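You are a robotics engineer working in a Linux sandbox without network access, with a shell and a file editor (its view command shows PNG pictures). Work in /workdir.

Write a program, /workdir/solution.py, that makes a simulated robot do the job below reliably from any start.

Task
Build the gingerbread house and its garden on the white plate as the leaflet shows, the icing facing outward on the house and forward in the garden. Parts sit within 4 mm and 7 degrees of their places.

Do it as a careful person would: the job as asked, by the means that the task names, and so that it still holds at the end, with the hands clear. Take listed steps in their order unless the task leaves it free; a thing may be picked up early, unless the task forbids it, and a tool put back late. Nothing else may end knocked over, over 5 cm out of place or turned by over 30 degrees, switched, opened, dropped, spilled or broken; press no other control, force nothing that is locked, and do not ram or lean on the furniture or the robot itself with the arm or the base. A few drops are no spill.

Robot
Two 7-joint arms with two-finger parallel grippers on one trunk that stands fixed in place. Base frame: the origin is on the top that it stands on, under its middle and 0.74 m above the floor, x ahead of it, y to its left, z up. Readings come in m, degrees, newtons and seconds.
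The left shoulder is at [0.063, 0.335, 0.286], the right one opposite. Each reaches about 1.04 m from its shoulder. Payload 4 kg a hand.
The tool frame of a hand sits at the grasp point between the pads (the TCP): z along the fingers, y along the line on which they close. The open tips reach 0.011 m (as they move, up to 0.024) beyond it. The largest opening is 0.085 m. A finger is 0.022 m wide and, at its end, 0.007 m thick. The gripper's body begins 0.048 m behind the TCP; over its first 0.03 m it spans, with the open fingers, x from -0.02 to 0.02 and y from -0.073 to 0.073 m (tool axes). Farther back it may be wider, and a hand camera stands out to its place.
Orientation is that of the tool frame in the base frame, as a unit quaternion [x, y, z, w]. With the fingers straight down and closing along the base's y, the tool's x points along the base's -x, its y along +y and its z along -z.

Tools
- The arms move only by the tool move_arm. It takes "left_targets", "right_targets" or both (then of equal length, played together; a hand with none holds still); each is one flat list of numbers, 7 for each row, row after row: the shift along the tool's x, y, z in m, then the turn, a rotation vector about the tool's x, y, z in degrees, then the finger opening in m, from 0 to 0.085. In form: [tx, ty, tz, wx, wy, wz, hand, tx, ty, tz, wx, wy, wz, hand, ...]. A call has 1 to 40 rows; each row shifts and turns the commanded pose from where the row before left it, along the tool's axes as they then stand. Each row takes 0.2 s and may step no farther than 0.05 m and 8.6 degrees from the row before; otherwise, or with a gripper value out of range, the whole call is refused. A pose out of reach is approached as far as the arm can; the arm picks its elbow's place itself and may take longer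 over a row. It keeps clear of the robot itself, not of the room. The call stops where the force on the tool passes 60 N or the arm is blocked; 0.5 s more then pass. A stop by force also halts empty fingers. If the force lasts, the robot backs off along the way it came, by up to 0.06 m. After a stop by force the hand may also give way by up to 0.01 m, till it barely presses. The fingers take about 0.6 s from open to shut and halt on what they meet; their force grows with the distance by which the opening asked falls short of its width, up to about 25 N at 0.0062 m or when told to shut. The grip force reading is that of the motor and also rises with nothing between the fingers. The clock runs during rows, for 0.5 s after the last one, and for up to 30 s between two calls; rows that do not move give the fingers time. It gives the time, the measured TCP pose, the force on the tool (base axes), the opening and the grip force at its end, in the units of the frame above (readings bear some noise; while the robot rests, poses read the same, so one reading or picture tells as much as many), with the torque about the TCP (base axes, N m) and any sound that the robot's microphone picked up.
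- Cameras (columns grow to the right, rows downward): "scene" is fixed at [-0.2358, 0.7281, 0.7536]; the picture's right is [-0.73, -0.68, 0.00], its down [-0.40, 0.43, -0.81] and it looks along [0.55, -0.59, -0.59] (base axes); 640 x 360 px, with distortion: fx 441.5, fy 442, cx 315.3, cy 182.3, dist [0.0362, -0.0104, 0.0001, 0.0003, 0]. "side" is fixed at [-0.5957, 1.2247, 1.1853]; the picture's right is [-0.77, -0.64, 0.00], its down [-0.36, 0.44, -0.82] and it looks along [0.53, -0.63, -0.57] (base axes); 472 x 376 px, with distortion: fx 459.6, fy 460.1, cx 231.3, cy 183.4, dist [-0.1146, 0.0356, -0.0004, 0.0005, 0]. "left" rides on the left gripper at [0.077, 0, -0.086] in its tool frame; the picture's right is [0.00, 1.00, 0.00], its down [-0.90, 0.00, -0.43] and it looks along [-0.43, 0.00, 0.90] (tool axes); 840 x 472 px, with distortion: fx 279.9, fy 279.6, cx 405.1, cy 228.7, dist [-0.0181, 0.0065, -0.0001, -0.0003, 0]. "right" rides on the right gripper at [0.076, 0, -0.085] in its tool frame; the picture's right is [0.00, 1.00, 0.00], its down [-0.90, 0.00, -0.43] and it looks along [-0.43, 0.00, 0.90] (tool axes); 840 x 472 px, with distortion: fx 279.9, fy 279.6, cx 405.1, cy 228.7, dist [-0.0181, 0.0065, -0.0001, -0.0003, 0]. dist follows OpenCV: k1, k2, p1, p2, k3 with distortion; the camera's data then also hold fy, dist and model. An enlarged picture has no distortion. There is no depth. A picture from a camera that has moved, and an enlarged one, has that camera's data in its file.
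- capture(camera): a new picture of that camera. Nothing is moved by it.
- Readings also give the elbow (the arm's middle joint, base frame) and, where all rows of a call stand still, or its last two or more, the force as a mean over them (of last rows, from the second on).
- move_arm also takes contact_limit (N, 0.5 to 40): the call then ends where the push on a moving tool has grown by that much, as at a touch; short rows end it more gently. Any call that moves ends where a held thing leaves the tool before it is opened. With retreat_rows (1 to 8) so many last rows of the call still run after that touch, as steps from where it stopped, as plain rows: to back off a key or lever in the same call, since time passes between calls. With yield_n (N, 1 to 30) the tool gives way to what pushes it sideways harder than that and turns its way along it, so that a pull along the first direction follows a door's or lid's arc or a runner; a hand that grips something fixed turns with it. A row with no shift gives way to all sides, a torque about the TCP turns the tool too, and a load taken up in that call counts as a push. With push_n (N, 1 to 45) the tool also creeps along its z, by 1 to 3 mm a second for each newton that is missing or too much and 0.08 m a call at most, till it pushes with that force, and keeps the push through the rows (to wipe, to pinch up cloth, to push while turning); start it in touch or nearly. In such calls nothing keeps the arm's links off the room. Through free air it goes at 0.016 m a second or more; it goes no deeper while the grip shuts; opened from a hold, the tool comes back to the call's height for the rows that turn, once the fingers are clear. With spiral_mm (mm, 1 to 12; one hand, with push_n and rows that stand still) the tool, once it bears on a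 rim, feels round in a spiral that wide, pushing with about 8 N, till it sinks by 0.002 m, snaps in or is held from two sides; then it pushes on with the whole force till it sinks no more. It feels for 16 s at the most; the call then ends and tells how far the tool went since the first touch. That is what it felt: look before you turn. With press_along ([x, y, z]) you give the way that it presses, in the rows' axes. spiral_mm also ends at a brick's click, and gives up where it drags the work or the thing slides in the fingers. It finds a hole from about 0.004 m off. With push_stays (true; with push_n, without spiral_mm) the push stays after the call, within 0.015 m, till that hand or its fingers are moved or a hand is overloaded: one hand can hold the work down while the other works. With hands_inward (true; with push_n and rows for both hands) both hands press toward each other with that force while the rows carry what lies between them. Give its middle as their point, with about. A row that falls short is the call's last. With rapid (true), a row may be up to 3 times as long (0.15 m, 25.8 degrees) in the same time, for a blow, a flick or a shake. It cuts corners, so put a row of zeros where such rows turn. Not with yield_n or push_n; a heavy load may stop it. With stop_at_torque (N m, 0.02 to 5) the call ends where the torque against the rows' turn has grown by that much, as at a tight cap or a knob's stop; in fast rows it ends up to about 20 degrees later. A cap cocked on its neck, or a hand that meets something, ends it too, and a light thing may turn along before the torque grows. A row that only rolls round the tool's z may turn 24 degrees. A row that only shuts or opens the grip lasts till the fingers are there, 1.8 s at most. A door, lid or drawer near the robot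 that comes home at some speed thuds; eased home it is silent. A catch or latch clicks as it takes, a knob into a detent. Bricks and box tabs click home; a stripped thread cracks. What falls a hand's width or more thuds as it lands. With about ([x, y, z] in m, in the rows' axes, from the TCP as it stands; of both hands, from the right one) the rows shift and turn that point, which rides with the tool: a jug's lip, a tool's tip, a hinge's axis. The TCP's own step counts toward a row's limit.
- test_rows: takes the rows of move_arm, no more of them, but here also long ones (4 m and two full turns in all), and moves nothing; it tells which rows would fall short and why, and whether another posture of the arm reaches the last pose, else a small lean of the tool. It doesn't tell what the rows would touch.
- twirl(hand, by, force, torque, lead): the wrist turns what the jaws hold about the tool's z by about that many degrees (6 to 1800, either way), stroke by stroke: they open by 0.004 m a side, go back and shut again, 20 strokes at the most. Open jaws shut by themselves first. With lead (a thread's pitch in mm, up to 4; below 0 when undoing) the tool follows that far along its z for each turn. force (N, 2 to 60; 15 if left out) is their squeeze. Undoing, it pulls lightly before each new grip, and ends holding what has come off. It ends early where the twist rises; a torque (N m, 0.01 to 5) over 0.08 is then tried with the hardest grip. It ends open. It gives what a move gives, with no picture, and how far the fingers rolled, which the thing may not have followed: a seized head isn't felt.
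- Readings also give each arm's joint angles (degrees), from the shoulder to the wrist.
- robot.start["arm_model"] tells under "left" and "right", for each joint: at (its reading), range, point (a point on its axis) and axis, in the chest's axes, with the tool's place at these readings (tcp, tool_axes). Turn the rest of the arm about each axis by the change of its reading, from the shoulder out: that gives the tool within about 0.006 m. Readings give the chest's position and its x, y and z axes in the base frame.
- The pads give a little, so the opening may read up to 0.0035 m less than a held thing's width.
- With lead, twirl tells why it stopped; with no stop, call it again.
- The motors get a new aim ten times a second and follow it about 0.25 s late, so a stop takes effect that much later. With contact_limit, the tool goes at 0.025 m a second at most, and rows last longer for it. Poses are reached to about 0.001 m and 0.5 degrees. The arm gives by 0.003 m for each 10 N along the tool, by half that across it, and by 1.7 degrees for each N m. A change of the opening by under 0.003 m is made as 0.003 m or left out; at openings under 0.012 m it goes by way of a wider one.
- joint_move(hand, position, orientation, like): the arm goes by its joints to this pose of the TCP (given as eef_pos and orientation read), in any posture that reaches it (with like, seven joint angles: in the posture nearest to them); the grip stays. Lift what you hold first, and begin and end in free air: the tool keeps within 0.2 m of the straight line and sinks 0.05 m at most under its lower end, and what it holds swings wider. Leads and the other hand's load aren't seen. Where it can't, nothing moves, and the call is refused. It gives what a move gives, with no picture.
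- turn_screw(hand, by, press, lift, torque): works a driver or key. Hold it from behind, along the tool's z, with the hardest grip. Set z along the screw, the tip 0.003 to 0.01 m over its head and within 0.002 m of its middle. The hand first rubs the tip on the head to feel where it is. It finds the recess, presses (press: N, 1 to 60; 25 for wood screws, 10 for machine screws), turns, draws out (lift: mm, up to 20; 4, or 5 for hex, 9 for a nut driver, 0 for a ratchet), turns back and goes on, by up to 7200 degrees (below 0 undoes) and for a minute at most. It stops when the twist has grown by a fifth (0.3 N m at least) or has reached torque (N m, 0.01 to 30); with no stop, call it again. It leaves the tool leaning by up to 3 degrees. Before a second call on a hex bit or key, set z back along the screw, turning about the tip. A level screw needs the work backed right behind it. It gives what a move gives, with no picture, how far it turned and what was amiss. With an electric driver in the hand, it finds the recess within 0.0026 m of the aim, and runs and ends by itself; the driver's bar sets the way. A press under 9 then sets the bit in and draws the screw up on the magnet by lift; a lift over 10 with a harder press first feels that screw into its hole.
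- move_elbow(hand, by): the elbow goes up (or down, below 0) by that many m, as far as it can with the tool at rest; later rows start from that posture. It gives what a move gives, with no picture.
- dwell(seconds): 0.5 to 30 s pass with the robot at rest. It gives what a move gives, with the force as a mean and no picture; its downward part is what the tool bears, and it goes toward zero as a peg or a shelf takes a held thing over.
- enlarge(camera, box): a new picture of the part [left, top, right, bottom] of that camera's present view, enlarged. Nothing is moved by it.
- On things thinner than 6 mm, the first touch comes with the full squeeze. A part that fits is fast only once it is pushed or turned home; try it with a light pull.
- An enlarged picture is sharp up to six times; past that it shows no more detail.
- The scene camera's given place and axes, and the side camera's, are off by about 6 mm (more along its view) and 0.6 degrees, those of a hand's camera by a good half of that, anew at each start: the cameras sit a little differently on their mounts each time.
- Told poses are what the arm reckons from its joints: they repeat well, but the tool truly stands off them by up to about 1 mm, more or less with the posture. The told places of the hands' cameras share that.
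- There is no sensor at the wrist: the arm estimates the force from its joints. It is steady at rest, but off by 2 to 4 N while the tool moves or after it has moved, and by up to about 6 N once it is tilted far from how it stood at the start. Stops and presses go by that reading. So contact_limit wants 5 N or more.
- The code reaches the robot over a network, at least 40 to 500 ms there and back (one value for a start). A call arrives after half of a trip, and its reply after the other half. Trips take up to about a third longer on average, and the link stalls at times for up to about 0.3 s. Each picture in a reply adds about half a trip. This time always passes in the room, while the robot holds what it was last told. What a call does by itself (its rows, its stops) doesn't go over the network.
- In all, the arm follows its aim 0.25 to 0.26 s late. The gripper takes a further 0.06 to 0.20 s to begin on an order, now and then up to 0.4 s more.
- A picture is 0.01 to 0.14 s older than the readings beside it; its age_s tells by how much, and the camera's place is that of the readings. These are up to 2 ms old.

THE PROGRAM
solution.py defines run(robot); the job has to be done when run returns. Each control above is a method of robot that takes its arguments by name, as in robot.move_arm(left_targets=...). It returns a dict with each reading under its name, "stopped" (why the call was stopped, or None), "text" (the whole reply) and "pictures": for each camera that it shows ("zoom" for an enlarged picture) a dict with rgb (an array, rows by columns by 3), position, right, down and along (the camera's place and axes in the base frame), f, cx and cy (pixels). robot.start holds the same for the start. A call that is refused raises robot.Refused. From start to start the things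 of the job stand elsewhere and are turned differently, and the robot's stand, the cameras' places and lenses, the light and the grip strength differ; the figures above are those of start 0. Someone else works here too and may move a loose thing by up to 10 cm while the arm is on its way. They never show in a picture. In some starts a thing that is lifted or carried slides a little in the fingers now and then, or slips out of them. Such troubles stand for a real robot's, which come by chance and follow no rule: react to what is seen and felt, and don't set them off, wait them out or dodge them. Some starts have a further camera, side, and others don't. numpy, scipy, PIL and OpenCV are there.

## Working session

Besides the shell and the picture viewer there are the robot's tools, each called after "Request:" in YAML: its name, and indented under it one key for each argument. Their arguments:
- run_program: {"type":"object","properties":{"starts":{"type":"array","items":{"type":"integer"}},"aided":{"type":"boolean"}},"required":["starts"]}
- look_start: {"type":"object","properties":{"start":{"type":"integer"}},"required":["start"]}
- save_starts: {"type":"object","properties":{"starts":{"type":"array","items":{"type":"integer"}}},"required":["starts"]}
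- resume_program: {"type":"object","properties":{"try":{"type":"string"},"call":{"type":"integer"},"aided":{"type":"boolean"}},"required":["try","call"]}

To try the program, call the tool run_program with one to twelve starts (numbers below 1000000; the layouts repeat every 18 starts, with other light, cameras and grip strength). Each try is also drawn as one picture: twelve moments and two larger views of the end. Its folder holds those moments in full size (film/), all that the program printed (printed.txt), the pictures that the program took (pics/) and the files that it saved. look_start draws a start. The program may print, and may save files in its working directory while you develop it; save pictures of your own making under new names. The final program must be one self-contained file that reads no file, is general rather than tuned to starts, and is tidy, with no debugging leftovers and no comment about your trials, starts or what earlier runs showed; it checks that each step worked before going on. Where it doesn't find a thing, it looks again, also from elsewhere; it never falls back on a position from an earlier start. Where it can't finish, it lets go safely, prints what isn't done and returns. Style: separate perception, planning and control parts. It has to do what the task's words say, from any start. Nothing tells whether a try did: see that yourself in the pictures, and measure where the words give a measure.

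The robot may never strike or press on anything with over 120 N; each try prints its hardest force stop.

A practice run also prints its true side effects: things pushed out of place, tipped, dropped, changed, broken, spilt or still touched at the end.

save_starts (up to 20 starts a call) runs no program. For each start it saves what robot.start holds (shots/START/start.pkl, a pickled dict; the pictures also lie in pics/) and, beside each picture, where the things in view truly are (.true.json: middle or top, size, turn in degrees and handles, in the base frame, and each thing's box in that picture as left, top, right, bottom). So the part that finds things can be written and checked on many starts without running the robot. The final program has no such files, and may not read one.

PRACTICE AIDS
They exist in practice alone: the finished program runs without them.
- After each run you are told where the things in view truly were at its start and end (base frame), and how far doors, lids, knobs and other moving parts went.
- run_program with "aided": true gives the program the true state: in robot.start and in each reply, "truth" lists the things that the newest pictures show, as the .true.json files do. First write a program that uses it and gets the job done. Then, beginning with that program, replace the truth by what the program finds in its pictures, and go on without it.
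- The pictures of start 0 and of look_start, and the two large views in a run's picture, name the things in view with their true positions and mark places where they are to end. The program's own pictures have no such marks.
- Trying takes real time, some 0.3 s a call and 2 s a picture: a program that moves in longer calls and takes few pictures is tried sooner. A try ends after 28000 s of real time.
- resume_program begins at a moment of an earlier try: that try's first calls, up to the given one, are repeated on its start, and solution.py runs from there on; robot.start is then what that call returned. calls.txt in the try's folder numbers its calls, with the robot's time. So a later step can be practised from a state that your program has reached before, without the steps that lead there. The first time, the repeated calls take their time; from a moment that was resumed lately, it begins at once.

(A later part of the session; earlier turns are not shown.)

```bash
cd /workdir && cat src/s3_perception.py
```

```text
# ==================================================================================================
# Perception
# ==================================================================================================

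GOOD_FIT = 0.5
TONE_STEPS = {"top to side": (3.0, -3.0, 1.2), "side to base": (-2.5, 2.5, 0.0)}


def leeway(x, y, z, roll, pitch, yaw):
    """How far a pose may be off, from millimetres and degrees."""
    return np.r_[np.array([x, y, z]) * MM, np.radians([roll, pitch, yaw])] + 1e-7


class View:
    """An undistorted picture with its camera's pose and the known bodies that block its sight."""

    def __init__(self, picture, correction=np.eye(4), blockers=NO_BALLS):
        u, _, v = np.linalg.svd(np.column_stack([picture["right"], picture["down"], picture["along"]]))
        self.told = make_pose(u @ v, picture["position"])
        self.pose = self.told @ correction
        self.f, self.middle = picture["f"], np.array([picture["cx"], picture["cy"]])
        self.rgb = np.asarray(picture["rgb"], np.float32)
        self.blockers, self.biscuits = blockers, NO_BALLS
        self.maps = colour_maps(self.rgb)

    def among(self, parts, blockers=NO_BALLS):
        """This view with other things in it that may hide what is looked for, or be mistaken for it."""
        view = copy.copy(self)
        bodies = join_balls([blockers] + [part.balls for part in parts]) + [0, 0, 0, MM]
        view.blockers = join_balls([self.blockers, bodies])
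        view.biscuits = join_balls([part.balls for part in parts if part.shape in (ROOF, *UPRIGHT_BISCUITS)])
        return view

    @property
    def eye(self):
        return self.pose[:3, 3]

    def project(self, points):
        local = transform(inverse(self.pose), points)
        return self.f * local[..., :2] / np.maximum(local[..., 2:], 1e-3) + self.middle

    def pixel_size(self, points):
        return np.maximum(dot(points - self.eye, self.pose[:3, 2]), 0.01) / self.f

    def sample(self, image, points):
        """The image's values at a table of points; not a number outside the picture."""
        pixels = self.project(points).astype(np.float32)
        return cv2.remap(image, pixels, None, cv2.INTER_LINEAR, borderValue=(np.nan,) * 4)

    def shows(self, points):
        pixels = self.project(points)
        inside = np.all((pixels > 4) & (pixels < np.array(self.rgb.shape[1::-1]) - 5), axis=1)
        return inside & ~hidden(points, self.eye, self.blockers)


def colour_maps(rgb):
    """How much each pixel looks like each of the kit's colours, whatever the brightness."""
    smooth = cv2.GaussianBlur(rgb, (0, 0), 0.8)
    red, green, blue = np.moveaxis(np.log(np.maximum(smooth - 0.6 * np.percentile(smooth, 0.3), 0) + 6), 2, 0)
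    a, b = red - green, green - blue
    maps = {
        "brown": ramp(a, 0.25, 0.4) * ramp(b, 0.1, 0.22) * ramp(b - a, 0.35, 0.2) * ramp(a - b, 0.7, 0.5),
        "red": ramp(a - b, 0.4, 0.7) * ramp(b, -0.35, -0.2),
        "yellow": ramp(b - a, 0.35, 0.6) * ramp(a, -0.15, 0.0),
        "green": ramp(-a, 0.3, 0.5) * ramp(b, 0.2, 0.4),
        "white": smooth.min(2),
        "tone": np.log(cv2.GaussianBlur(rgb, (0, 0), 1.5) + 10),
    }
    maps["biscuit"] = np.maximum(maps["brown"], maps["green"])
    pale = ramp(np.hypot(a, b), 0.3, 0.15)
    surroundings = cv2.medianBlur(maps["white"].astype(np.uint8), 41) + 1.0
    maps["pale"] = (pale * ramp(maps["white"] / surroundings, 1.1, 1.3)).astype(np.float32)
    maps["striped"] = np.maximum(maps["red"], maps["pale"])
    maps["striped"] = cv2.morphologyEx(maps["striped"], cv2.MORPH_CLOSE, np.ones((3, 3)))
    filled = np.max([maps[name] for name in ("biscuit", "red", "yellow")], axis=0)
    maps["solid"] = cv2.morphologyEx(filled, cv2.MORPH_CLOSE, np.ones((5, 5)))
    return maps


# ---- Fitting a shape to the edges in pictures ----

@dataclass
class Edges:
    """Silhouette points of a shape in one view, and how far out along their normals the edges lie."""
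    points: np.ndarray
    normals: np.ndarray
    offsets: np.ndarray
    pixel: np.ndarray
    expected: int

    def matches(self):
        return int(np.sum(np.abs(self.offsets) < 0.35 * MM + self.pixel))


def step_strength(view, colour, ladder):
    """For each rung of each ladder of points, how clearly the colour ends there."""
    def either_side(values):
        return (values[:, :-6] + values[:, 1:-5]) / 2, (values[:, 5:-1] + values[:, 6:]) / 2

    if colour == "stick":
        inner, outer = either_side(view.sample(view.maps["tone"], ladder))
        change = np.abs(inner - outer).max(2)
        return 0.35 * np.sqrt(change / 0.06) * ramp(np.ptp(inner, axis=2), 0.35, 0.25)
    if colour in TONE_STEPS:
        inner, outer = either_side(view.sample(view.maps["tone"], ladder))
        return (inner - outer) @ TONE_STEPS[colour]
    inner, outer = either_side(view.sample(view.maps[colour], ladder))
    if colour == "white":
        return 1.6 * (inner - outer) / (np.fmax.reduce(inner, axis=1, keepdims=True) + 1)
    return inner - outer


def find_edges(view, colour, points, normals, reach):
    """Offsets along the normals at which the colour ends; not a number where it doesn't."""
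    def ladder(steps):
        return points[:, None] + (steps * pixel[:, None])[..., None] * normals[:, None]

    pixel = view.pixel_size(points)
    rungs = int(np.clip(np.ceil(reach / np.median(pixel)), 2, 80))
    steps = np.arange(-rungs - 4, rungs + 5)
    strength = np.nan_to_num(step_strength(view, colour, ladder(steps)))
    best = np.argmax(strength - 0.3 * np.abs(steps[3:-3]) / rungs * strength.max(1, keepdims=True), axis=1)
    found = strength[np.arange(len(points)), best] > 0.35
    offsets = steps[3:-3][best].astype(float)
    for _ in range(2):
        rgb = view.sample(view.rgb, ladder(offsets[:, None] + np.arange(-4, 5)))
        inner, outer = rgb[:, :2].mean(1, keepdims=True), rgb[:, -2:].mean(1, keepdims=True)
        share = dot(rgb[:, 2:-2] - outer, inner - outer) / (dot(inner - outer, inner - outer) + 1)
        offsets += np.nan_to_num(np.clip(share, 0, 1).sum(1) - 2.5)
    return np.where(found, offsets * pixel, np.nan)


def trace(view, shape, pose, reach):
    points, normals, offsets = [np.zeros((0, 3))], [np.zeros((0, 3))], [np.zeros(0)]
    for colour, local_points, local_normals in shape.contours(transform(inverse(pose), view.eye)):
        where, outward = transform(pose, local_points), local_normals @ pose[:3, :3].T
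        seen = view.shows(where)
        if colour == "biscuit":
            seen &= ~hidden(where + MM * outward, view.eye, view.biscuits, behind=0.3)
        if seen.any():
            points.append(where[seen])
            normals.append(outward[seen])
            offsets.append(find_edges(view, colour, where[seen], outward[seen], reach))
    points, normals, offsets = map(np.concatenate, (points, normals, offsets))
    found = np.isfinite(offsets)
    return Edges(points[found], normals[found], offsets[found], view.pixel_size(points[found]), len(points))


def levers(edges, frame):
    """How the edges move along their normals for a small step expressed in a frame."""
    axes = frame[:3, :3]
    return np.hstack([edges.normals @ axes, np.cross(edges.points - frame[:3, 3], edges.normals) @ axes])


def robust_step(traces, jacobians, so_far, spread, reach):
    """The step that best explains the offsets, given a prior; each view's edges may swell a little."""
    pixel = np.concatenate([edges.pixel for edges in traces])
    offsets = np.concatenate([edges.offsets for edges in traces]) / pixel
    swell = np.repeat(np.eye(len(traces)), [len(edges.pixel) for edges in traces], axis=0)
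    design = np.hstack([np.vstack(jacobians) / pixel[:, None], swell])
    stiffness = np.r_[spread, np.full(len(traces), 0.2)] ** -2.0
    pull = -stiffness * np.r_[so_far, np.zeros(len(traces))]
    step = np.zeros(design.shape[1])
    for tolerance in (0.8, 0.5, 0.3, 0.2):
        scale = np.maximum(tolerance * reach / pixel, 0.6)
        weighted = design.T / (1 + ((offsets - design @ step) / scale) ** 2) ** 2
        step = np.linalg.solve(weighted @ design + np.diag(stiffness), weighted @ offsets + pull)
    return step[:len(spread)]


def narrowing(reach):
    return np.r_[reach, np.geomspace(reach, 0.8 * MM, 2 + int(np.log2(reach / (0.8 * MM)) * 1.3))]


@dataclass
class Fit:
    pose: np.ndarray
    traces: list

    @property
    def in_sight(self):
        return sum(edges.expected for edges in self.traces)

    @property
    def quality(self):
        """The share of the silhouette in sight that lies on an edge."""
        return sum(edges.matches() for edges in self.traces) / max(self.in_sight, 20)


def fit(shape, guess, views, spread, reach, frame=None):
    """Fits a shape's pose to the views. The spread is about the frame: by default level, at its centre."""
    frame = shift(*transform(guess, shape.centre)) if frame is None else frame
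    local, step = inverse(frame) @ guess, np.zeros(6)
    for window in narrowing(reach):
        traces = [trace(view, shape, frame @ nudge(step) @ local, window) for view in views]
        jacobians = [levers(edges, frame @ shift(*step[:3])) for edges in traces]
        step += robust_step(traces, jacobians, step, spread, window)
    return Fit(frame @ nudge(step) @ local, traces)


def best_of(fits):
    return max(fits, key=lambda found: found.quality)


def calibrate(views, plate):
    """The correction of a hand camera's mount and the plate's pose, from that camera's views of it."""
    arm_error = leeway(0.3, 0.3, 0.3, 0.05, 0.05, 0.05)
    spread = np.r_[leeway(20, 20, 0.6, 0.05, 0.05, 10), leeway(4, 4, 5, 0.4, 0.4, 0.4)]
    spread = np.r_[spread, np.tile(arm_error, len(views))]
    step = np.zeros(len(spread))
    for window in np.r_[narrowing(8 * MM), 0.8 * MM]:
        pose = plate @ nudge(step)
        traces = [trace(view, PLATE, pose, window) for view in views]
        jacobians = [np.hstack([levers(edges, pose), np.kron(np.r_[1, own], -levers(edges, view.pose))])
                     for edges, view, own in zip(traces, views, np.eye(len(views)))]
        step += robust_step(traces, jacobians, step, spread, window)
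        for view, own_error in zip(views, step[12:].reshape(-1, 6)):
            view.pose = view.told @ nudge(step[6:12] + own_error)
    return nudge(step[6:12]), Fit(plate @ nudge(step), traces)


# ---- Searching for things ----

def find_plate(view, around, built):
    """The plate's pose from its pattern of dark slots, within 0.4 m of a point and with what is built on it."""
    pitch = 2.5 * MM
    xs, ys = (middle + np.arange(-160, 161) * pitch for middle in around[:2])
    above = view.sample(view.maps["white"], grid(xs, ys, [PLATE_TOP]).reshape(len(xs), len(ys), 3))
    above = cv2.GaussianBlur(np.log(np.nan_to_num(above, nan=np.nanmedian(above)) + 20), (0, 0), 0.8)
    inner, outer = (PLATE.rim[::2] + side * 3.5 * MM * PLATE.rim_normals[::2] for side in (-1, 1))
    peaks = []
    for yaw in range(0, 360, 3):
        kernel = np.zeros((141, 141), np.float32)
        for points, weight in ((inner, 1), (outer, -1)):
            cells = np.round(transform(turn("z", yaw), points) / pitch).astype(int) + 70
            np.add.at(kernel, (cells[:, 0], cells[:, 1]), weight)
        score = cv2.filter2D(above, -1, kernel, borderType=cv2.BORDER_REPLICATE)
        i, j = np.unravel_index(np.argmax(score), score.shape)
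        peaks.append((score[i, j], shift(xs[i], ys[j], PLATE_TOP) @ turn("z", yaw)))
    guesses = [pose for _, pose in sorted(peaks, key=lambda peak: -peak[0])[:6]]
    found = best_of(fit(PLATE, guess, [view.among(parts_on(guess, built))], leeway(20, 20, 6, 0.5, 0.5, 5), 6 * MM)
                    for guess in guesses)
    return Fit(levelled(found.pose, [shift(z=PLATE_TOP)]), found.traces)


def register(view, plate, near):
    """The plate's pose as one view shows it, most exactly near a point; None if it is not there any more."""
    found = fit(PLATE, plate, [view], leeway(1.5, 1.5, 1, 0.15, 0.15, 0.4), 3 * MM, shift(*near[:2], PLATE_TOP))
    log('   plate q %.2f n %d' % (found.quality, found.in_sight), step6(inverse(plate) @ found.pose))  #DBG
    _D['plate_trace'] = found.traces[0]  #DBG
    if found.quality > (0.8 if found.in_sight < 30 else 0.5):
        return found.pose
    return plate if found.in_sight < 60 else None


def parts_on(plate, built):
    return [Part(place.shape, plate @ pose) for place, pose in built.items()]


def levelled(pose, rests):
    """The pose with the height and the lean of the resting pose that is most like it."""
    rest = min(rests, key=lambda rest: length(rest[2] - pose[2]) + 20 * abs(rest[2, 3] - pose[2, 3]))
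    turned = pose[:3, :3] @ rest[:3, :3].T
    yaw = np.degrees(np.arctan2(turned[1, 0] - turned[0, 1], turned[0, 0] + turned[1, 1]))
    return make_pose(turn("z", yaw)[:3, :3] @ rest[:3, :3], np.r_[pose[:2, 3], rest[2, 3]])


class Hull:
    """Level slices of the space over the table, marked where all views show a colour."""
    PITCH, RISE, CELLS = 2 * MM, 3 * MM, 171
    SEEN_AS = {"biscuit": "solid", "stick": "pale"}

    def __init__(self, views, around):
        self.views, self.slices = views, {}
        self.xs, self.ys = (middle + np.arange(-self.CELLS, self.CELLS + 1) * self.PITCH for middle in around[:2])

    def slice(self, colour, height):
        key = self.SEEN_AS.get(colour, colour), round(height / self.RISE)
        if key not in self.slices:
            points = grid(self.xs, self.ys, [key[1] * self.RISE]).reshape(len(self.xs), len(self.ys), 3)
            seen = np.array([view.sample(view.maps[key[0]], points) for view in self.views])
            least = np.sort(seen, axis=0)[:2]
            self.slices[key] = np.nan_to_num(0.75 * least[0] + 0.25 * least[1])
        return self.slices[key]

    def candidates(self, shape, rest, count):
        """The poses, each a resting pose turned and shifted over the table, that suit the slices best."""
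        probes = probes_of(shape, rest)
        anchor = probes[0][1]
        marked = self.slice(probes[0][0], anchor[2]) > 0.6
        cells = np.argwhere(marked[46:-46, 46:-46]) + 46
        yaws = np.arange(0, 360 if shape in LOLLIPOPS or shape.foot and rest[2, 2] < 0.5 else 180, 5)
        turns = np.array([turn("z", yaw)[:2, :2] for yaw in yaws])
        score = np.zeros((len(cells), len(yaws)), np.float32)
        for colour, point, weight in probes:
            offset = np.round(turns @ (point - anchor)[:2] / self.PITCH).astype(int)
            score += weight * self.slice(colour, point[2])[cells[:, :1] + offset[:, 0], cells[:, 1:] + offset[:, 1]]
        poses = []
        while len(poses) < count and score.size and score.max() > 0.35:
            i, j = np.unravel_index(np.argmax(score), score.shape)
            where = shift(self.xs[cells[i, 0]], self.ys[cells[i, 1]])
            poses.append(where @ turn("z", yaws[j]) @ shift(-anchor[0], -anchor[1]) @ rest)
            score[np.linalg.norm(cells - cells[i], axis=1) * self.PITCH < 22 * MM] = 0
        return poses


def probes_of(shape, rest):
    """Weighted points that should, or should not, show a colour; the first is the most central."""
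    probes = []
    floor = TRAY_FLOOR + HOLDER_HEIGHT if len(holder_balls(Part(shape, rest))) else -1.0
    around = np.array([direction(azimuth, 0) for azimuth in range(0, 360, 45)])
    for solid in shape.solids:
        balls = move_balls(rest, solid.balls())
        balls = balls[balls[:, 2] > floor]
        inner = balls[np.argsort(np.linalg.norm(balls[:, :3] - balls[:, :3].mean(0), axis=1)), :3]
        outer = (inner[:, None] + (balls[0, 3] + 6 * MM) * around).reshape(-1, 3)
        outer = outer[cKDTree(inner).query(outer)[0] > balls[0, 3] + 5 * MM]
        for points, weight in ((inner, 1.0), (outer, -0.7)):
            points = points[np.linspace(0, len(points) - 1, min(len(points), 50)).astype(int)]
            probes += [(solid.colour, point, weight / len(points) / len(shape.solids)) for point in points]
    return probes


def resting_poses(shape):
    """The ways in which a part stands on its tray, or lies there, on the table or on the plate."""
    floors = [shift(z=height) for height in (TRAY_FLOOR, 0.0, PLATE_TOP)]
    if shape is ROOF:
        return [floor @ shift(z=SKIN) @ turn("x", -90) for floor in floors]
    if shape is CANDY:
        return [shift(z=height + CANDY_RADIUS) for height in (CANDY_RESTS, TRAY_FLOOR, 0.0)]
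    if shape in LOLLIPOPS:
        return [floor @ shift(z=2.7 * MM) @ turn("y", 81.5) for floor in floors] + floors[:1]
    return floors[:1]


def holder_balls(part):
    """The holder or the slot that an upright part stands in."""
    if part.lies or part.shape in (ROOF, CANDY):
        return NO_BALLS
    end, side = part.shape.foot + 1.5 * MM, 4.5 * MM
    points = grid(span(-end, end, 4 * MM), [-side, side], [3 * MM, HOLDER_HEIGHT - 3 * MM])
    return move_balls(part.pose, as_balls(points, 3 * MM))


def refit(part, views, others, reach=6 * MM, spread=leeway(8, 8, 0.1, 0.15, 0.15, 8)):
    """Fits a part that is at rest near its known pose."""
    return fit(part.shape, part.pose, [view.among(others, holder_balls(part)) for view in views], spread, reach)


def refit_built(place, pose, plate, views, others):
    """Fits a part that was last seen at a pose on the plate. That it has not moved gets the benefit of the doubt."""
    unmoved = refit(Part(place.shape, plate @ pose), views, others, 1.5 * MM, leeway(0.5, 0.5, 0.3, 0.5, 0.5, 0.5))
    if unmoved.quality > 0.8:
        return unmoved
    moved = best_of(refit(Part(place.shape, plate @ guess), views, others, 4 * MM, leeway(3, 3, 3, 3, 3, 3))
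                    for guess in (pose, place.pose))
    return moved if moved.quality > unmoved.quality + 0.15 else unmoved


def face_colours(part, views, others, side):
    """The shares of a biscuit's face that are decorated, red and yellow; None if no view shows it well."""
    points = transform(part.pose, part.shape.solids[0].face(3.5 * MM, 1.5 * MM) + [0, side * SKIN, 0])
    samples = []
    for view in views:
        seen = view.among(others, holder_balls(part) + [0, 0, 0, MM]).shows(points)
        if seen.mean() > 0.45 and angle_between(view.eye - part.centre, side * part.pose[:3, 1]) < 72:
            white, red, yellow, green = (view.sample(view.maps[name], points[None, seen])
                                         for name in ("white", "red", "yellow", "green"))
            iced = (white > 1.35 * np.percentile(white, 30) + 12) | (np.max([red, yellow, green], axis=0) > 0.6)
            samples.append([iced.mean(), np.mean(red > 0.6), np.mean(yellow > 0.6)])
    return np.mean(samples, axis=0) if samples else None


def identify(part, views, others):
    """Turns a biscuit's frame so that its icing is toward -y and tells the gables apart, if the views allow."""
    if part.shape not in UPRIGHT_BISCUITS:
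        return part
    front, back = (face_colours(part, views, others, side) for side in (-1, 1))
    iced = [0.05 if face is None else face[0] for face in (front, back)]
    if abs(iced[0] - iced[1]) < 0.035:
        return None
    pose, face = (part.pose, front) if iced[0] > iced[1] else (part.pose @ turn("z", 180), back)
    if part.shape not in (WINDOW_GABLE, DOOR_GABLE):
        return Part(part.shape, pose)
    if face is None or abs(face[1] - face[2]) < 0.015:
        return None
    return Part(DOOR_GABLE if face[1] > face[2] else WINDOW_GABLE, pose)


def has_stripes(part, views):
    """Whether a candy stick shows both red and white in every view that it is in."""
    axis = part.balls[None, :, :3]
    shares = [[np.mean(view.sample(view.maps[name], axis) > 0.4) for name in ("red", "pale")]
              for view in views if view.shows(axis[0]).all()]
    return bool(shares) and np.min(np.median(shares, axis=0)) > 0.12


def find_parts(views, around, wanted, known=()):
    """The parts of the wanted shapes that the views show, apart from those already known."""
    hull, proposals, parts = Hull(views, around), [], []
    for shape in dict.fromkeys(WINDOW_GABLE if shape is DOOR_GABLE else shape for shape in wanted):
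        for rest in resting_poses(shape):
            proposals += [(shape, refit(Part(shape, pose), views, [], spread=leeway(8, 8, 1.2, 0.7, 0.7, 8)))
                          for pose in hull.candidates(shape, rest, 6)]
    for shape, alone in sorted(proposals, key=lambda proposal: -proposal[1].quality):
        part, others = Part(shape, levelled(alone.pose, resting_poses(shape))), [*known, *parts]
        if alone.quality > 0.3 and not any(overlap(part, other) for other in others):
            found = refit(part, views, others, 3 * MM)
            part.pose = found.pose
            part.quality = found.quality  #DBG
            if found.quality > GOOD_FIT and found.in_sight > alone.in_sight / 2:
                parts += [part] * bool(shape is not CANDY or has_stripes(part, views))
    return parts


def overlap(part, other):
    return np.mean(cKDTree(other.balls[:, :3]).query(part.balls[:, :3])[0] < 5 * MM) > 0.15


def find_clutter(views, part, others):
    """Holders and rests near a part that lies on a tray: all that every view shows in a colour unlike the floor's."""
    x, y, _ = part.centre
    points = grid(span(x - 0.07, x + 0.07, 2 * MM), span(y - 0.07, y + 0.07, 2 * MM), [TRAY_FLOOR + 10 * MM])
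    own, unlike = part.balls + [0, 0, 0, 2 * MM], []
    for view in views:
        tones = view.sample(view.maps["tone"], points[None])[0]
        tones[~view.among(others).shows(points) | hidden(points, view.eye, own, behind=0.03)] = np.nan
        tints = tones - tones.mean(1, keepdims=True)
        unlike.append(np.ptp(tints - np.nanmedian(tints, axis=0), axis=1))
    marked = (np.fmin.reduce(unlike) > 0.13) & (np.isfinite(unlike).sum(0) > 1)
    return as_balls(points[marked] + 2 * MM * UP, 2.5 * MM)
```

```bash
cd /workdir && cat src/s4_planning.py
```

```text
# ==================================================================================================
# Planning
# ==================================================================================================

FINGER_TIP = 24 * MM
WIDE_OPEN = 85 * MM
OPEN_BY = 9 * MM
BACK_OFF = 45 * MM
HEADROOM = 0.14
REST = np.radians([-35, 5, 0, 80, 0, 95, 0])
MAST = as_balls([(0, 0, 0.02), (0, 0, 0.08), (0, 0, 0.13)], 0.062)
MAST = join_balls([MAST, as_balls([(-0.45 * rise, 0, 0.14 + rise) for rise in span(0.03, 0.7, 0.04)], 0.04)])


# ---- The arms ----

def hand_balls(opening):
    """The gripper, its camera and the wrist, in the tool's frame."""
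    half, tip = opening / MM / 2, FINGER_TIP / MM - 13 * (max(opening - 10 * MM, 0) / (75 * MM)) ** 2
    links = np.linspace((half + 14, tip - 40), (55 + half / 5, -62), 5).tolist() + [(46, -74), (32, -85)]
    finger = [(x, half + 3.5, tip - back, 3.5) for x in (-7.8, -2.6, 2.6, 7.8) for back in (3.2, 9)]
    finger += [(x, half + 8, tip - back, 6) for x in (-5.5, 5.5) for back in (12, 20, 28, 35)]
    finger += [(x, y, z, 10) for x in (-8, 8) for y, z in links]
    body = [(0, 0, -72, 24), (0, 0, -105, 40), (0, 0, -135, 40), (-38, 0, -101, 26), (84, 0, -98, 27),
            (55, 0, -118, 24), (55, -18, -180, 34), (55, 18, -180, 34)]
    body += [(0, 0, z, 50) for z in (-180, -225, -270, -310)]
    return np.array(finger + [(x, -y, z, r) for x, y, z, r in finger] + body) * MM


class Kinematics:
    """One arm's joints, from the robot's own model of it. Joint angles are in radians here."""

    def __init__(self, start, side):
        model = start["arm_model"][side]
        chest = make_pose(np.array(start["chest axes"]).T, start["chest position"])
        self.zero, self.limits = np.radians(model["at"]), np.radians(model["range"])
        self.limits[3, 0] = np.radians(12)
        self.axes = unit(np.array(model["axis"]) @ chest[:3, :3].T)
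        self.points = transform(chest, model["point"])
        self.tool = make_pose(Rotation.from_quat(start[side + "_orientation"]).as_matrix(), start[side + "_eef_pos"])
        self.shoulder = self.points[1]
        self.upper_arm, self.forearm = (np.linalg.norm(self.points[i + 2] - self.points[i]) for i in (1, 3))
        self.wrist_to_tool = np.linalg.norm(self.tool[:3, 3] - self.points[5])
        self.column = as_balls([(*self.shoulder[:2], z) for z in span(0.0, self.shoulder[2], 0.05)], 0.056)

    def forward(self, joints):
        """Tool poses, and the joints' points and axes, for a stack of postures."""
        chain, points, axes = np.tile(np.eye(4), (len(joints), 1, 1)), [], []
        for point, axis, angles in zip(self.points, self.axes, (joints - self.zero).T):
            points.append(chain[:, :3, :3] @ point + chain[:, :3, 3])
            axes.append(chain[:, :3, :3] @ axis)
            link = np.tile(np.eye(4), (len(joints), 1, 1))
            link[:, :3, :3] = Rotation.from_rotvec(angles[:, None] * axis).as_matrix()
            link[:, :3, 3] = point - link[:, :3, :3] @ point
            chain = chain @ link
        return chain @ self.tool, np.stack(points, 1), np.stack(axes, 1)

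    def solve(self, tools):
        """Elbow-up postures for a stack of tool poses, and their degrees to the nearest joint limit."""
        def angle_about(axis, first, second):
            return np.arctan2(dot(np.cross(first, second), axis), dot(first, second))

        wrist = tools[:, :3, 3] - self.wrist_to_tool * tools[:, :3, 2]
        reach, a, b = wrist - self.shoulder, self.upper_arm, self.forearm
        far = np.clip(np.linalg.norm(reach, axis=1), 0.15, a + b - 0.004)
        joints = np.zeros((len(tools), 7))
        joints[:, 0] = np.sign(self.axes[0, 2]) * np.arctan2(reach[:, 1], reach[:, 0])
        joints[:, 1] = np.radians(angle_between(reach, UP)) - np.arccos((a * a + far * far - b * b) / (2 * a * far))
        joints[:, 3] = np.pi - np.arccos((a * a + b * b - far * far) / (2 * a * b))
        for _ in range(3):
            _, points, axes = self.forward(joints)
            rates = np.cross(axes[:, [0, 1, 3]], points[:, 5:6] - points[:, [0, 1, 3]])
            normal = rates @ rates.transpose(0, 2, 1) + 1e-5 * np.eye(3)
            step = np.linalg.solve(normal, rates @ (wrist - points[:, 5])[..., None])
            joints[:, [0, 1, 3]] += np.clip(step[..., 0], -0.4, 0.4)
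        reached, points, axes = self.forward(joints)
        hinge = unit(np.cross(reached[:, :3, 2], tools[:, :3, 2]))
        joints[:, 4] = angle_about(axes[:, 4], axes[:, 5], hinge)
        joints[:, 5] = angle_about(hinge, reached[:, :3, 2], tools[:, :3, 2])
        flipped = np.abs(joints[:, 4]) > np.radians(125)
        joints[flipped, 4] -= np.pi * np.sign(joints[flipped, 4])
        joints[flipped, 5] *= -1
        reached, _, axes = self.forward(joints)
        joints[:, 6] = angle_about(axes[:, 6], reached[:, :3, 0], tools[:, :3, 0])
        miss = np.linalg.norm(self.forward(joints)[0][:, :3, 3] - tools[:, :3, 3], axis=1)
        margin = np.degrees(np.minimum(joints - self.limits[:, 0], self.limits[:, 1] - joints).min(1))
        margin = np.minimum(margin, np.degrees(np.abs(joints[:, 5])) - 10)
        return joints, np.where(miss < 4 * MM, margin, -90.0)

    def body(self, joints, in_tool):
        """For a stack of postures, the balls that ride on the tool followed by those of the links."""
        tools, points, _ = self.forward(joints)
        shoulder, elbow, wrist = points[:, 1], points[:, 3], points[:, 5]
        links = np.concatenate([np.linspace(shoulder, elbow, 9)[2:], np.linspace(elbow, wrist, 7)[1:]])
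        links = np.concatenate([links, np.full(links.shape[:2] + (1,), 0.055)], axis=2).transpose(1, 0, 2)
        return np.concatenate([move_balls(tools, in_tool), links], axis=1)


# ---- What is in the way ----

class Obstacles:
    """What one arm has to keep clear of. Beyond the far edge of the work, unknown things may stand."""
    FAR = 40 * MM

    def __init__(self, balls, column, far_edge, floor=TRAY_FLOOR):
        fine = balls[:, 3] < 9 * MM
        self.fine, self.coarse = balls[fine], balls[~fine]
        self.column, self.far_edge, self.floor = column, far_edge, floor
        self.tree = cKDTree(self.fine[:, :3])

    def gap(self, bodies):
        """The least distance of each body in a stack from the known obstacles and from the trays."""
        def against(balls, others):
            these, those = balls[..., :3], others[:, :3]
            squares = dot(these, these)[..., None] - 2 * these @ those.T + dot(those, those)
            return (np.sqrt(np.maximum(squares, 0)) - others[:, 3] - balls[..., 3:]).min((1, 2))

        slim = bodies[0, :, 3] < 9 * MM
        over_floor = bodies[..., 2] - bodies[..., 3] - np.where(slim, self.floor, 25 * MM)
        distance, nearest = self.tree.query(bodies[..., :3], distance_upper_bound=0.07)
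        to_fine = distance - np.r_[self.fine[:, 3], 0.0][nearest] - bodies[..., 3]
        on_hand = bodies[:, ~slim & (bodies[0, :, 3] < 0.054)]
        gaps = [over_floor.min(1), to_fine.min(1), against(bodies, self.coarse), against(on_hand, self.column)]
        return np.minimum(np.min(gaps, axis=0), self.FAR)

    def height(self, bodies, near_floor=HEADROOM):
        """How far each body stays above anything that could stand unnoticed on the table."""
        beyond = bodies[..., 0] + bodies[..., 3] - self.far_edge
        floor = np.where(beyond > 0, HEADROOM + 0.15 * ramp(beyond, 0.08, 0.17), near_floor)
        return (bodies[..., 2] - bodies[..., 3] - floor).min(1)

    def room(self, bodies):
        """The clearance for free motion, which stays above the work."""
        return np.minimum(self.gap(bodies) - 20 * MM, self.height(bodies))


class World:
    """What is known of the table. Each arm keeps its own pose of the plate, as the two differ slightly."""

    def __init__(self, arms):
        self.arms, self.plates = arms, {}
        self.loose, self.built = [], {}
        self.clutter, self.vacant = NO_BALLS, []
        self.far_edge = 0.4
        self.failed = []

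    def other(self, arm):
        return self.arms[1 - self.arms.index(arm)]

    def parts(self, arm, but=None):
        return [part for part in self.loose if part is not but] + parts_on(self.plates.get(arm), self.built)

    def open_places(self):
        """The empty places of the first step of the leaflet that has any."""
        steps = ([place for place in step if place not in self.built] for step in LEAFLET)
        return next(filter(None, steps), [])

    def lacking(self):
        """The shapes that are still needed but are neither in a hand nor known to lie anywhere."""
        at_hand = [part for part in self.loose + [arm.held for arm in self.arms] if part and part.sure]
        needed = Counter(place.shape for place in ALL_PLACES if place not in self.built)
        return list(needed - Counter(part.shape for part in at_hand))

    def adopt(self, arm, part):
        """Notes a part that has been found: as built if it sits in a place of its own, else as loose."""
        pose = inverse(self.plates[arm]) @ part.pose
        for place in ALL_PLACES:
            if place.shape is part.shape and part.sure and place not in self.built and place.holds(pose):
                self.built[place] = pose
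                return
        self.loose.append(part)

    def obstacles(self, arm, but=None, other_postures=None):
        """All that an arm must avoid but one part; the other arm counts in the given postures or as it stands."""
        balls = [part.balls for part in self.parts(arm, but)]
        balls += [self.clutter, MAST, self.other(arm).balls(other_postures)]
        floor = min(TRAY_FLOOR, np.min(but.balls[:, 2] - but.balls[:, 3])) if but else TRAY_FLOOR
        return Obstacles(join_balls(balls), arm.kinematics.column, self.far_edge, floor)


def plan_routes(kinematics, start, goal, in_tool, obstacles):
    """Lists of postures that lead from start to goal through free air by straight joint motion, simplest first."""
    def room(first, last):
        steps = np.linspace(first, last, 2 + int(np.degrees(np.abs(last - first).max()) / 3))
        return obstacles.room(kinematics.body(steps, in_tool)).min()

    needed = min(room(start, start), room(goal, goal), 0.0) - 6 * MM
    ends = kinematics.forward(np.array([start, goal]))[0]
    lifts = [kinematics.solve(shifted(ends, rise * UP)) for rise in (0.06, 0.14)]
    first, last = ([[]] + [[joints[i]] for joints, margin in lifts if margin[i] > 2] for i in (0, 1))
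    rests = [np.r_[base, REST[1:6], roll] for base in (REST[0], start[0], goal[0]) for roll in (start[6], goal[6])]
    for middle in [[]] + [[posture] for posture in rests]:
        routes = ([start, *before, *middle, *after, goal] for before, after in itertools.product(first, last))
        free = (route for route in routes if all(room(a, b) >= needed for a, b in zip(route, route[1:])))
        yield from itertools.islice(free, 1)


# ---- Views ----

def camera_pose(eye, target, roll=0.0, squint=0.0):
    """A hand camera's pose that has the target in the part of its picture which the fingers leave free."""
    along = unit(target - eye)
    right = unit(np.cross(UP, along))
    level = make_pose(np.column_stack([right, np.cross(along, right), along]), eye)
    return level @ turn("z", roll) @ turn("y", squint) @ turn("x", -14)


def eyes_near(target, azimuth, elevation, distance):
    """Camera places about a wished-for one, each with the cost of its departure."""
    return [(target + (distance + farther) * direction(azimuth + turned, min(elevation + raised, 86)),
             abs(turned) / 15 + raised / 8 + farther / 0.05)
            for turned in (0, -15, 15, -30, 30, -50, 50) for raised in (0, 8, 16) for farther in (0, 0.05, 0.1)]


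def sight_share(part, eye, blockers=NO_BALLS, backdrop=NO_BALLS):
    """The share of a part's lower silhouette that an eye can see, and tell from what is behind it."""
    contours = part.shape.contours(transform(inverse(part.pose), eye))
    points = transform(part.pose, np.vstack([points for _, points, _ in contours]))
    points = points[points[:, 2] < part.balls[:, 2].min() + 35 * MM][::2]
    lost = np.maximum(hidden(points, eye, blockers), 0.7 * hidden(points, eye, backdrop, behind=0.3))
    return np.sum(1.0 - lost) / max(len(points), 20)


def eyes_beside(part, other_eye, blockers, backdrop):
    """Camera places that see a held part across another eye's line of sight."""
    foot = part.centre
    foot[2] = part.balls[:, 2].min() + 15 * MM
    other = unit((other_eye - foot) * [1, 1, 0])
    eyes = []
    for azimuth, elevation in itertools.product(range(0, 360, 15), (28, 38, 48, 58)):
        across = length(np.cross(other, direction(azimuth, 0)))
        if across > 0.55:
            way = direction(azimuth, elevation)
            share = sight_share(part, foot + 0.3 * way, blockers, backdrop)
            cost = 6 * (1 - across) + 8 * (1 - share) + elevation / 20
            eyes += [(foot + distance * way, cost + distance / 0.1) for distance in (0.26, 0.33, 0.4) if share > 0.25]
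    return foot, eyes


def plan_views(arm, target, eyes, rolls, squints, obstacles):
    """The postures that give one of the views: best first, and last those to which the straight way is blocked."""
    def free(postures):
        return obstacles.room(arm.kinematics.body(postures, arm.in_tool())) > 0 if len(postures) else []

    views = [(eye, roll, squint, cost + abs(squint) / 40)
             for (eye, cost), roll, squint in itertools.product(eyes, rolls, squints)]
    if not views:
        return
    tools = np.array([camera_pose(eye, target, roll, squint) for eye, roll, squint, _ in views]) @ inverse(arm.camera)
    joints, margin = arm.kinematics.solve(tools)
    costs = np.array([view[3] for view in views]) + np.degrees(np.abs(joints - arm.joints).max(1)) / 90
    joints, blocked = joints[margin > 5][np.argsort(costs[margin > 5])], []
    for batch in np.split(joints, range(40, len(joints), 40)):
        for posture in batch[free(batch)]:
            if free(np.linspace(arm.joints, posture, 8)[3:-1]).all():
                yield posture
            else:
                blocked.append(posture)
    yield from blocked


# ---- Grasps ----

@dataclass(frozen=True)
class Grip:
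    """The opening that the fingers read on a thing, as a rule and at least."""
    width: float
    least: float


FACE_GRIP = Grip(6.9 * MM, 6.1 * MM)
KNOB_GRIP = Grip(17.0 * MM, 15.5 * MM)
HEAD_GRIP = Grip(20.8 * MM, 18.5 * MM)
BALL_GRIP = Grip(23.5 * MM, 19.5 * MM)
STICK_GRIP = Grip(5.8 * MM, 4.5 * MM)
CANDY_GRIP = Grip(10.6 * MM, 9.0 * MM)
FACE_SPOTS = {WINDOW_GABLE: [(0, 103)], DOOR_GABLE: [(0, 103)], TREE: [(0, 65)], MAN: [(0, 61)],
              WALL: [(0, 54), (-16, 54), (16, 54)], FENCE: [(0, 30), (-14.4, 30), (14.4, 30)]}


@dataclass(eq=False)
class Grasp:
    """The tool's pose in a part's frame, and the spot between the pads in the tool's frame."""
    tool: np.ndarray
    spot: np.ndarray
    grip: Grip
    cost: float


def pinches(frame, tilt, grip, depth, cost=0.0, sideways=0.0):
    """Both ways to pinch a frame's origin along its y, coming down its z and tilted about that y."""
    for flip in (1, -1):
        spot = np.array([flip * sideways, 0.0, FINGER_TIP - depth])
        tool = frame @ turn("y", 180 + tilt) @ turn("z", 90 - 90 * flip) @ shift(*-spot)
        yield Grasp(tool, spot, grip, cost)


def low_corner_depth(reach, tilt):
    """How far past a spot the tips may go if their lowest corner is to reach so far below it."""
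    return (reach - 11 * MM * abs(np.sin(np.radians(tilt)))) / np.cos(np.radians(tilt))


def grasps_of(part):
    """The grasps that suit a part's shape and come more or less from above."""
    shape, grasps = part.shape, []
    for x, z in FACE_SPOTS.get(shape, []):
        for tilt in span(-55, 55, 5):
            grasps += pinches(shift(x * MM, 0, z * MM), tilt, FACE_GRIP, 9 * MM, abs(x) / 12)
    if shape is MAN:
        for tilt in span(-30, 30, 7.5):
            depth = min(6.5 * MM, low_corner_depth(9 * MM, tilt))
            grasps += pinches(shift(z=59.5 * MM) @ turn("z", 90), tilt, HEAD_GRIP, depth)
    if shape is ROOF:
        for azimuth, tilt in itertools.product(range(0, 180, 30), span(-40, 40, 10)):
            frame = shift(y=-SKIN - 9 * MM) @ turn("x", 90) @ turn("z", azimuth)
            grasps += pinches(frame, tilt, KNOB_GRIP, low_corner_depth(6.5 * MM, tilt), abs(tilt) / 20)
    if shape is CANDY:
        for roll, tilt in itertools.product(span(-45, 45, 15), span(-30, 30, 10)):
            grasps += pinches(turn("x", roll), tilt, CANDY_GRIP, low_corner_depth(3 * MM, tilt), abs(tilt) / 20)
    if shape in LOLLIPOPS and not part.lies:
        for azimuth, tilt in itertools.product(range(0, 360, 30), (0, 15, 25, 35)):
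            grasps += pinches(shift(z=BALL_HEIGHT) @ turn("z", azimuth), tilt, BALL_GRIP, 6 * MM)
    elif shape in LOLLIPOPS:
        tilts = (35, 45, 55, 65, 82, 97, 112)
        for azimuth, tilt, skew in itertools.product(range(0, 360, 15), tilts, span(-30, 30, 15)):
            frame, sideways = turn("z", azimuth) @ turn("y", tilt) @ turn("z", skew), 4 * MM * (tilt < 60)
            grasps += pinches(shift(z=BALL_HEIGHT) @ frame, 0, BALL_GRIP, 5 * MM, abs(skew) / 15, sideways)
            if tilt > 80 and skew == 0:
                grasps += pinches(shift(z=35 * MM) @ frame, 0, STICK_GRIP, 3 * MM, 3.0)
    rises = part.pose[2, :3] @ np.array([grasp.tool[:3, :3] for grasp in grasps])
    steepest = 0.4 if shape in LOLLIPOPS else 0.75
    return [grasp for grasp, (_, y, z) in zip(grasps, rises) if z < -0.55 and abs(y) < steepest]


def symmetries_of(shape):
    """The turns in a part's own frame that leave it looking the same."""
    if shape is ROOF:
        return [np.eye(4), turn("y", 180)]
    if shape is CANDY:
        return [turn("z", end) @ turn("x", roll) for end in (0, 180) for roll in span(-45, 45, 15)]
    if shape in LOLLIPOPS:
        return [turn("z", yaw) for yaw in range(0, 360, 15)]
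    return [np.eye(4)]


# ---- Picking and placing ----

def aloft(tools, in_tool):
    """The tool poses raised until all that rides on the tool is above the work."""
    balls = move_balls(tools, in_tool)
    lowest = (balls[..., 2] - balls[..., 3]).min(-1)
    return shifted(tools, np.maximum(HEADROOM + 15 * MM - lowest, 0.0)[..., None] * UP)


def station_costs(arm, shape, tools, grasps, way_out, obstacles):
    """What it costs to take or leave a part with each of the tool poses, and the postures with the part aloft.

    The cost is infinite where it can't be done.
    """
    hand = hand_balls(grasps[0].grip.width + OPEN_BY)
    backed, raised = tools @ shift(z=-BACK_OFF), shifted(tools, 30 * MM * way_out)
    raised_parts = raised @ inverse(np.array([grasp.tool for grasp in grasps]))
    bottoms = move_balls(raised_parts, shape.balls[::4])[..., 2].min(1)
    carried = shifted(raised, np.maximum(HEADROOM + 20 * MM - bottoms, 0.0)[:, None] * UP)
    stops = np.array([aloft(backed, hand), backed, tools, raised, aloft(carried, hand)])
    joints, margin = arm.kinematics.solve(stops.reshape(-1, 4, 4))
    joints, margin = joints.reshape(5, -1, 7), margin.reshape(5, -1).min(0)
    swing = np.degrees(np.abs(np.diff(joints, axis=0)).max((0, 2)))
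    costs = np.full(len(tools), np.inf)
    able = np.flatnonzero((margin > 2.5) & (swing < 50))
    if len(able):
        stages = [joints[2], (joints[1] + 3 * joints[2]) / 4, joints[1], joints[3], joints[0], joints[4]]
        bodies = [arm.kinematics.body(stage[able], hand) for stage in stages]
        gap = np.min([obstacles.gap(body) for body in bodies], axis=0)
        bulk = np.min([obstacles.gap(body[:, body[0, :, 3] > 15 * MM]) for body in bodies], axis=0)
        links = np.min([obstacles.gap(body[:, body[0, :, 3] > 9 * MM]) for body in bodies], axis=0)
        unknown = -np.minimum(obstacles.height(bodies[0], 0.0), 0.0)
        lean = angle_between(tools[able, :3, 2], -UP)
        cost = (lean / 25) ** 2 + 3 * ramp(gap, 6 * MM, MM) + 3 * ramp(links, 30 * MM, 3 * MM) + unknown / (15 * MM)
        cost += 4 * ramp(bulk, 10 * MM, 4 * MM) + 2 * ramp(margin[able], 10, 2)
        costs[able] = np.where((gap > MM) & (links > 4 * MM), cost, np.inf)
    return costs, joints[4]


@dataclass
class Transfer:
    """Which arm takes which part how to which place, and the part's pose there, in the place's frame."""
    arm: object
    part: Part
    grasp: Grasp
    place: Place
    goal: np.ndarray
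    cost: float
    eyes_tried: list = field(default_factory=list)


def transfers_by(arm, part, grasps, place, frame, obstacles):
    """The better ways for one arm to bring a part to a place with some grasps of one kind."""
    tools = part.pose @ np.array([grasp.tool for grasp in grasps])
    picks, lifted = station_costs(arm, part.shape, tools, grasps, part.way_out, obstacles)
    picks += [grasp.cost for grasp in grasps]
    pairs = [(i, place.pose @ symmetry) for i in np.argsort(picks)[:40] if np.isfinite(picks[i])
             for symmetry in symmetries_of(part.shape)]
    if not pairs:
        return
    chosen = [i for i, _ in pairs]
    tools = np.array([frame @ shifted(goal, place.drop * place.way_out) @ grasps[i].tool for i, goal in pairs])
    way_out = frame[:3, :3] @ place.way_out
    costs, arrived = station_costs(arm, part.shape, tools, [grasps[i] for i in chosen], way_out, obstacles)
    costs += picks[chosen] + np.degrees(np.abs(arrived - lifted[chosen]).max(1)) / 250
    for k in np.argsort(costs)[:8]:
        if np.isfinite(costs[k]):
            rise = (place.depth + 3 * MM) * UP
            eye, goal = transform(tools[k], arm.camera[:3, 3]) + rise, pairs[k][1]
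            unseen = 1 - sight_share(Part(part.shape, shifted(frame @ goal, rise)), eye, obstacles.fine)
            yield Transfer(arm, part, grasps[chosen[k]], place, goal, costs[k] + 4 * unseen)


def cost_of(transfer):
    return transfer.cost if transfer else 100.0


def plan_transfer(world, part, place, on_plate=True):
    """The best way for either arm to bring a part to a place, or None. Grasps that have failed cost more."""
    transfers, grasps = [], grasps_of(part)
    for grasp, failed in itertools.product(grasps, world.failed):
        if failed.part.shape is part.shape and np.abs(failed.grasp.tool - grasp.tool).max() < 0.2:
            grasp.cost += 1.5
    for arm, grip in itertools.product(world.arms, dict.fromkeys(grasp.grip for grasp in grasps)):
        frame, obstacles = world.plates[arm] if on_plate else np.eye(4), world.obstacles(arm, part, REST[None])
        alike = [grasp for grasp in grasps if grasp.grip is grip]
        transfers += transfers_by(arm, part, alike, place, frame, obstacles)
    return min(transfers, key=cost_of, default=None)


def plan_next(world, parts, places):
    """The easiest transfer of the best way to share out like parts among their places."""
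    plans = {(part, place): plan_transfer(world, part, place) for part in parts for place in places}
    shares = [list(zip(some_parts, some_places)) for some_parts in itertools.permutations(parts)
              for some_places in itertools.permutations(places)]
    best = min(shares, key=lambda share: sum(cost_of(plans[pair]) for pair in share))
    return min((plans[pair] for pair in best), key=cost_of)


def plan_from_lying(world, part, place):
    """A transfer of a lying lollipop to its place or, if that is too awkward, to a vacant spot where it is not."""
    direct = plan_transfer(world, part, place)
    if cost_of(direct) < 11:
        return direct
    lying = resting_poses(part.shape)[0]
    stages = [shift(*spot[:2]) @ turn("z", yaw) @ shift(x=-BALL_HEIGHT / 2) @ lying
              for spot in world.vacant for yaw in range(0, 360, 30)]
    costs = np.array([cost_of(plan_transfer(world, Part(part.shape, stage), place)) for stage in stages])
    log('staging', cost_of(direct), np.sort(costs)[:4])  #DBG
    for i in np.argsort(costs)[:6]:
        staging = plan_transfer(world, part, Place(part.shape, stages[i], UP, 0.0), on_plate=False)
        if staging and costs[i] + 3 < cost_of(direct):
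            return staging
    return direct
```

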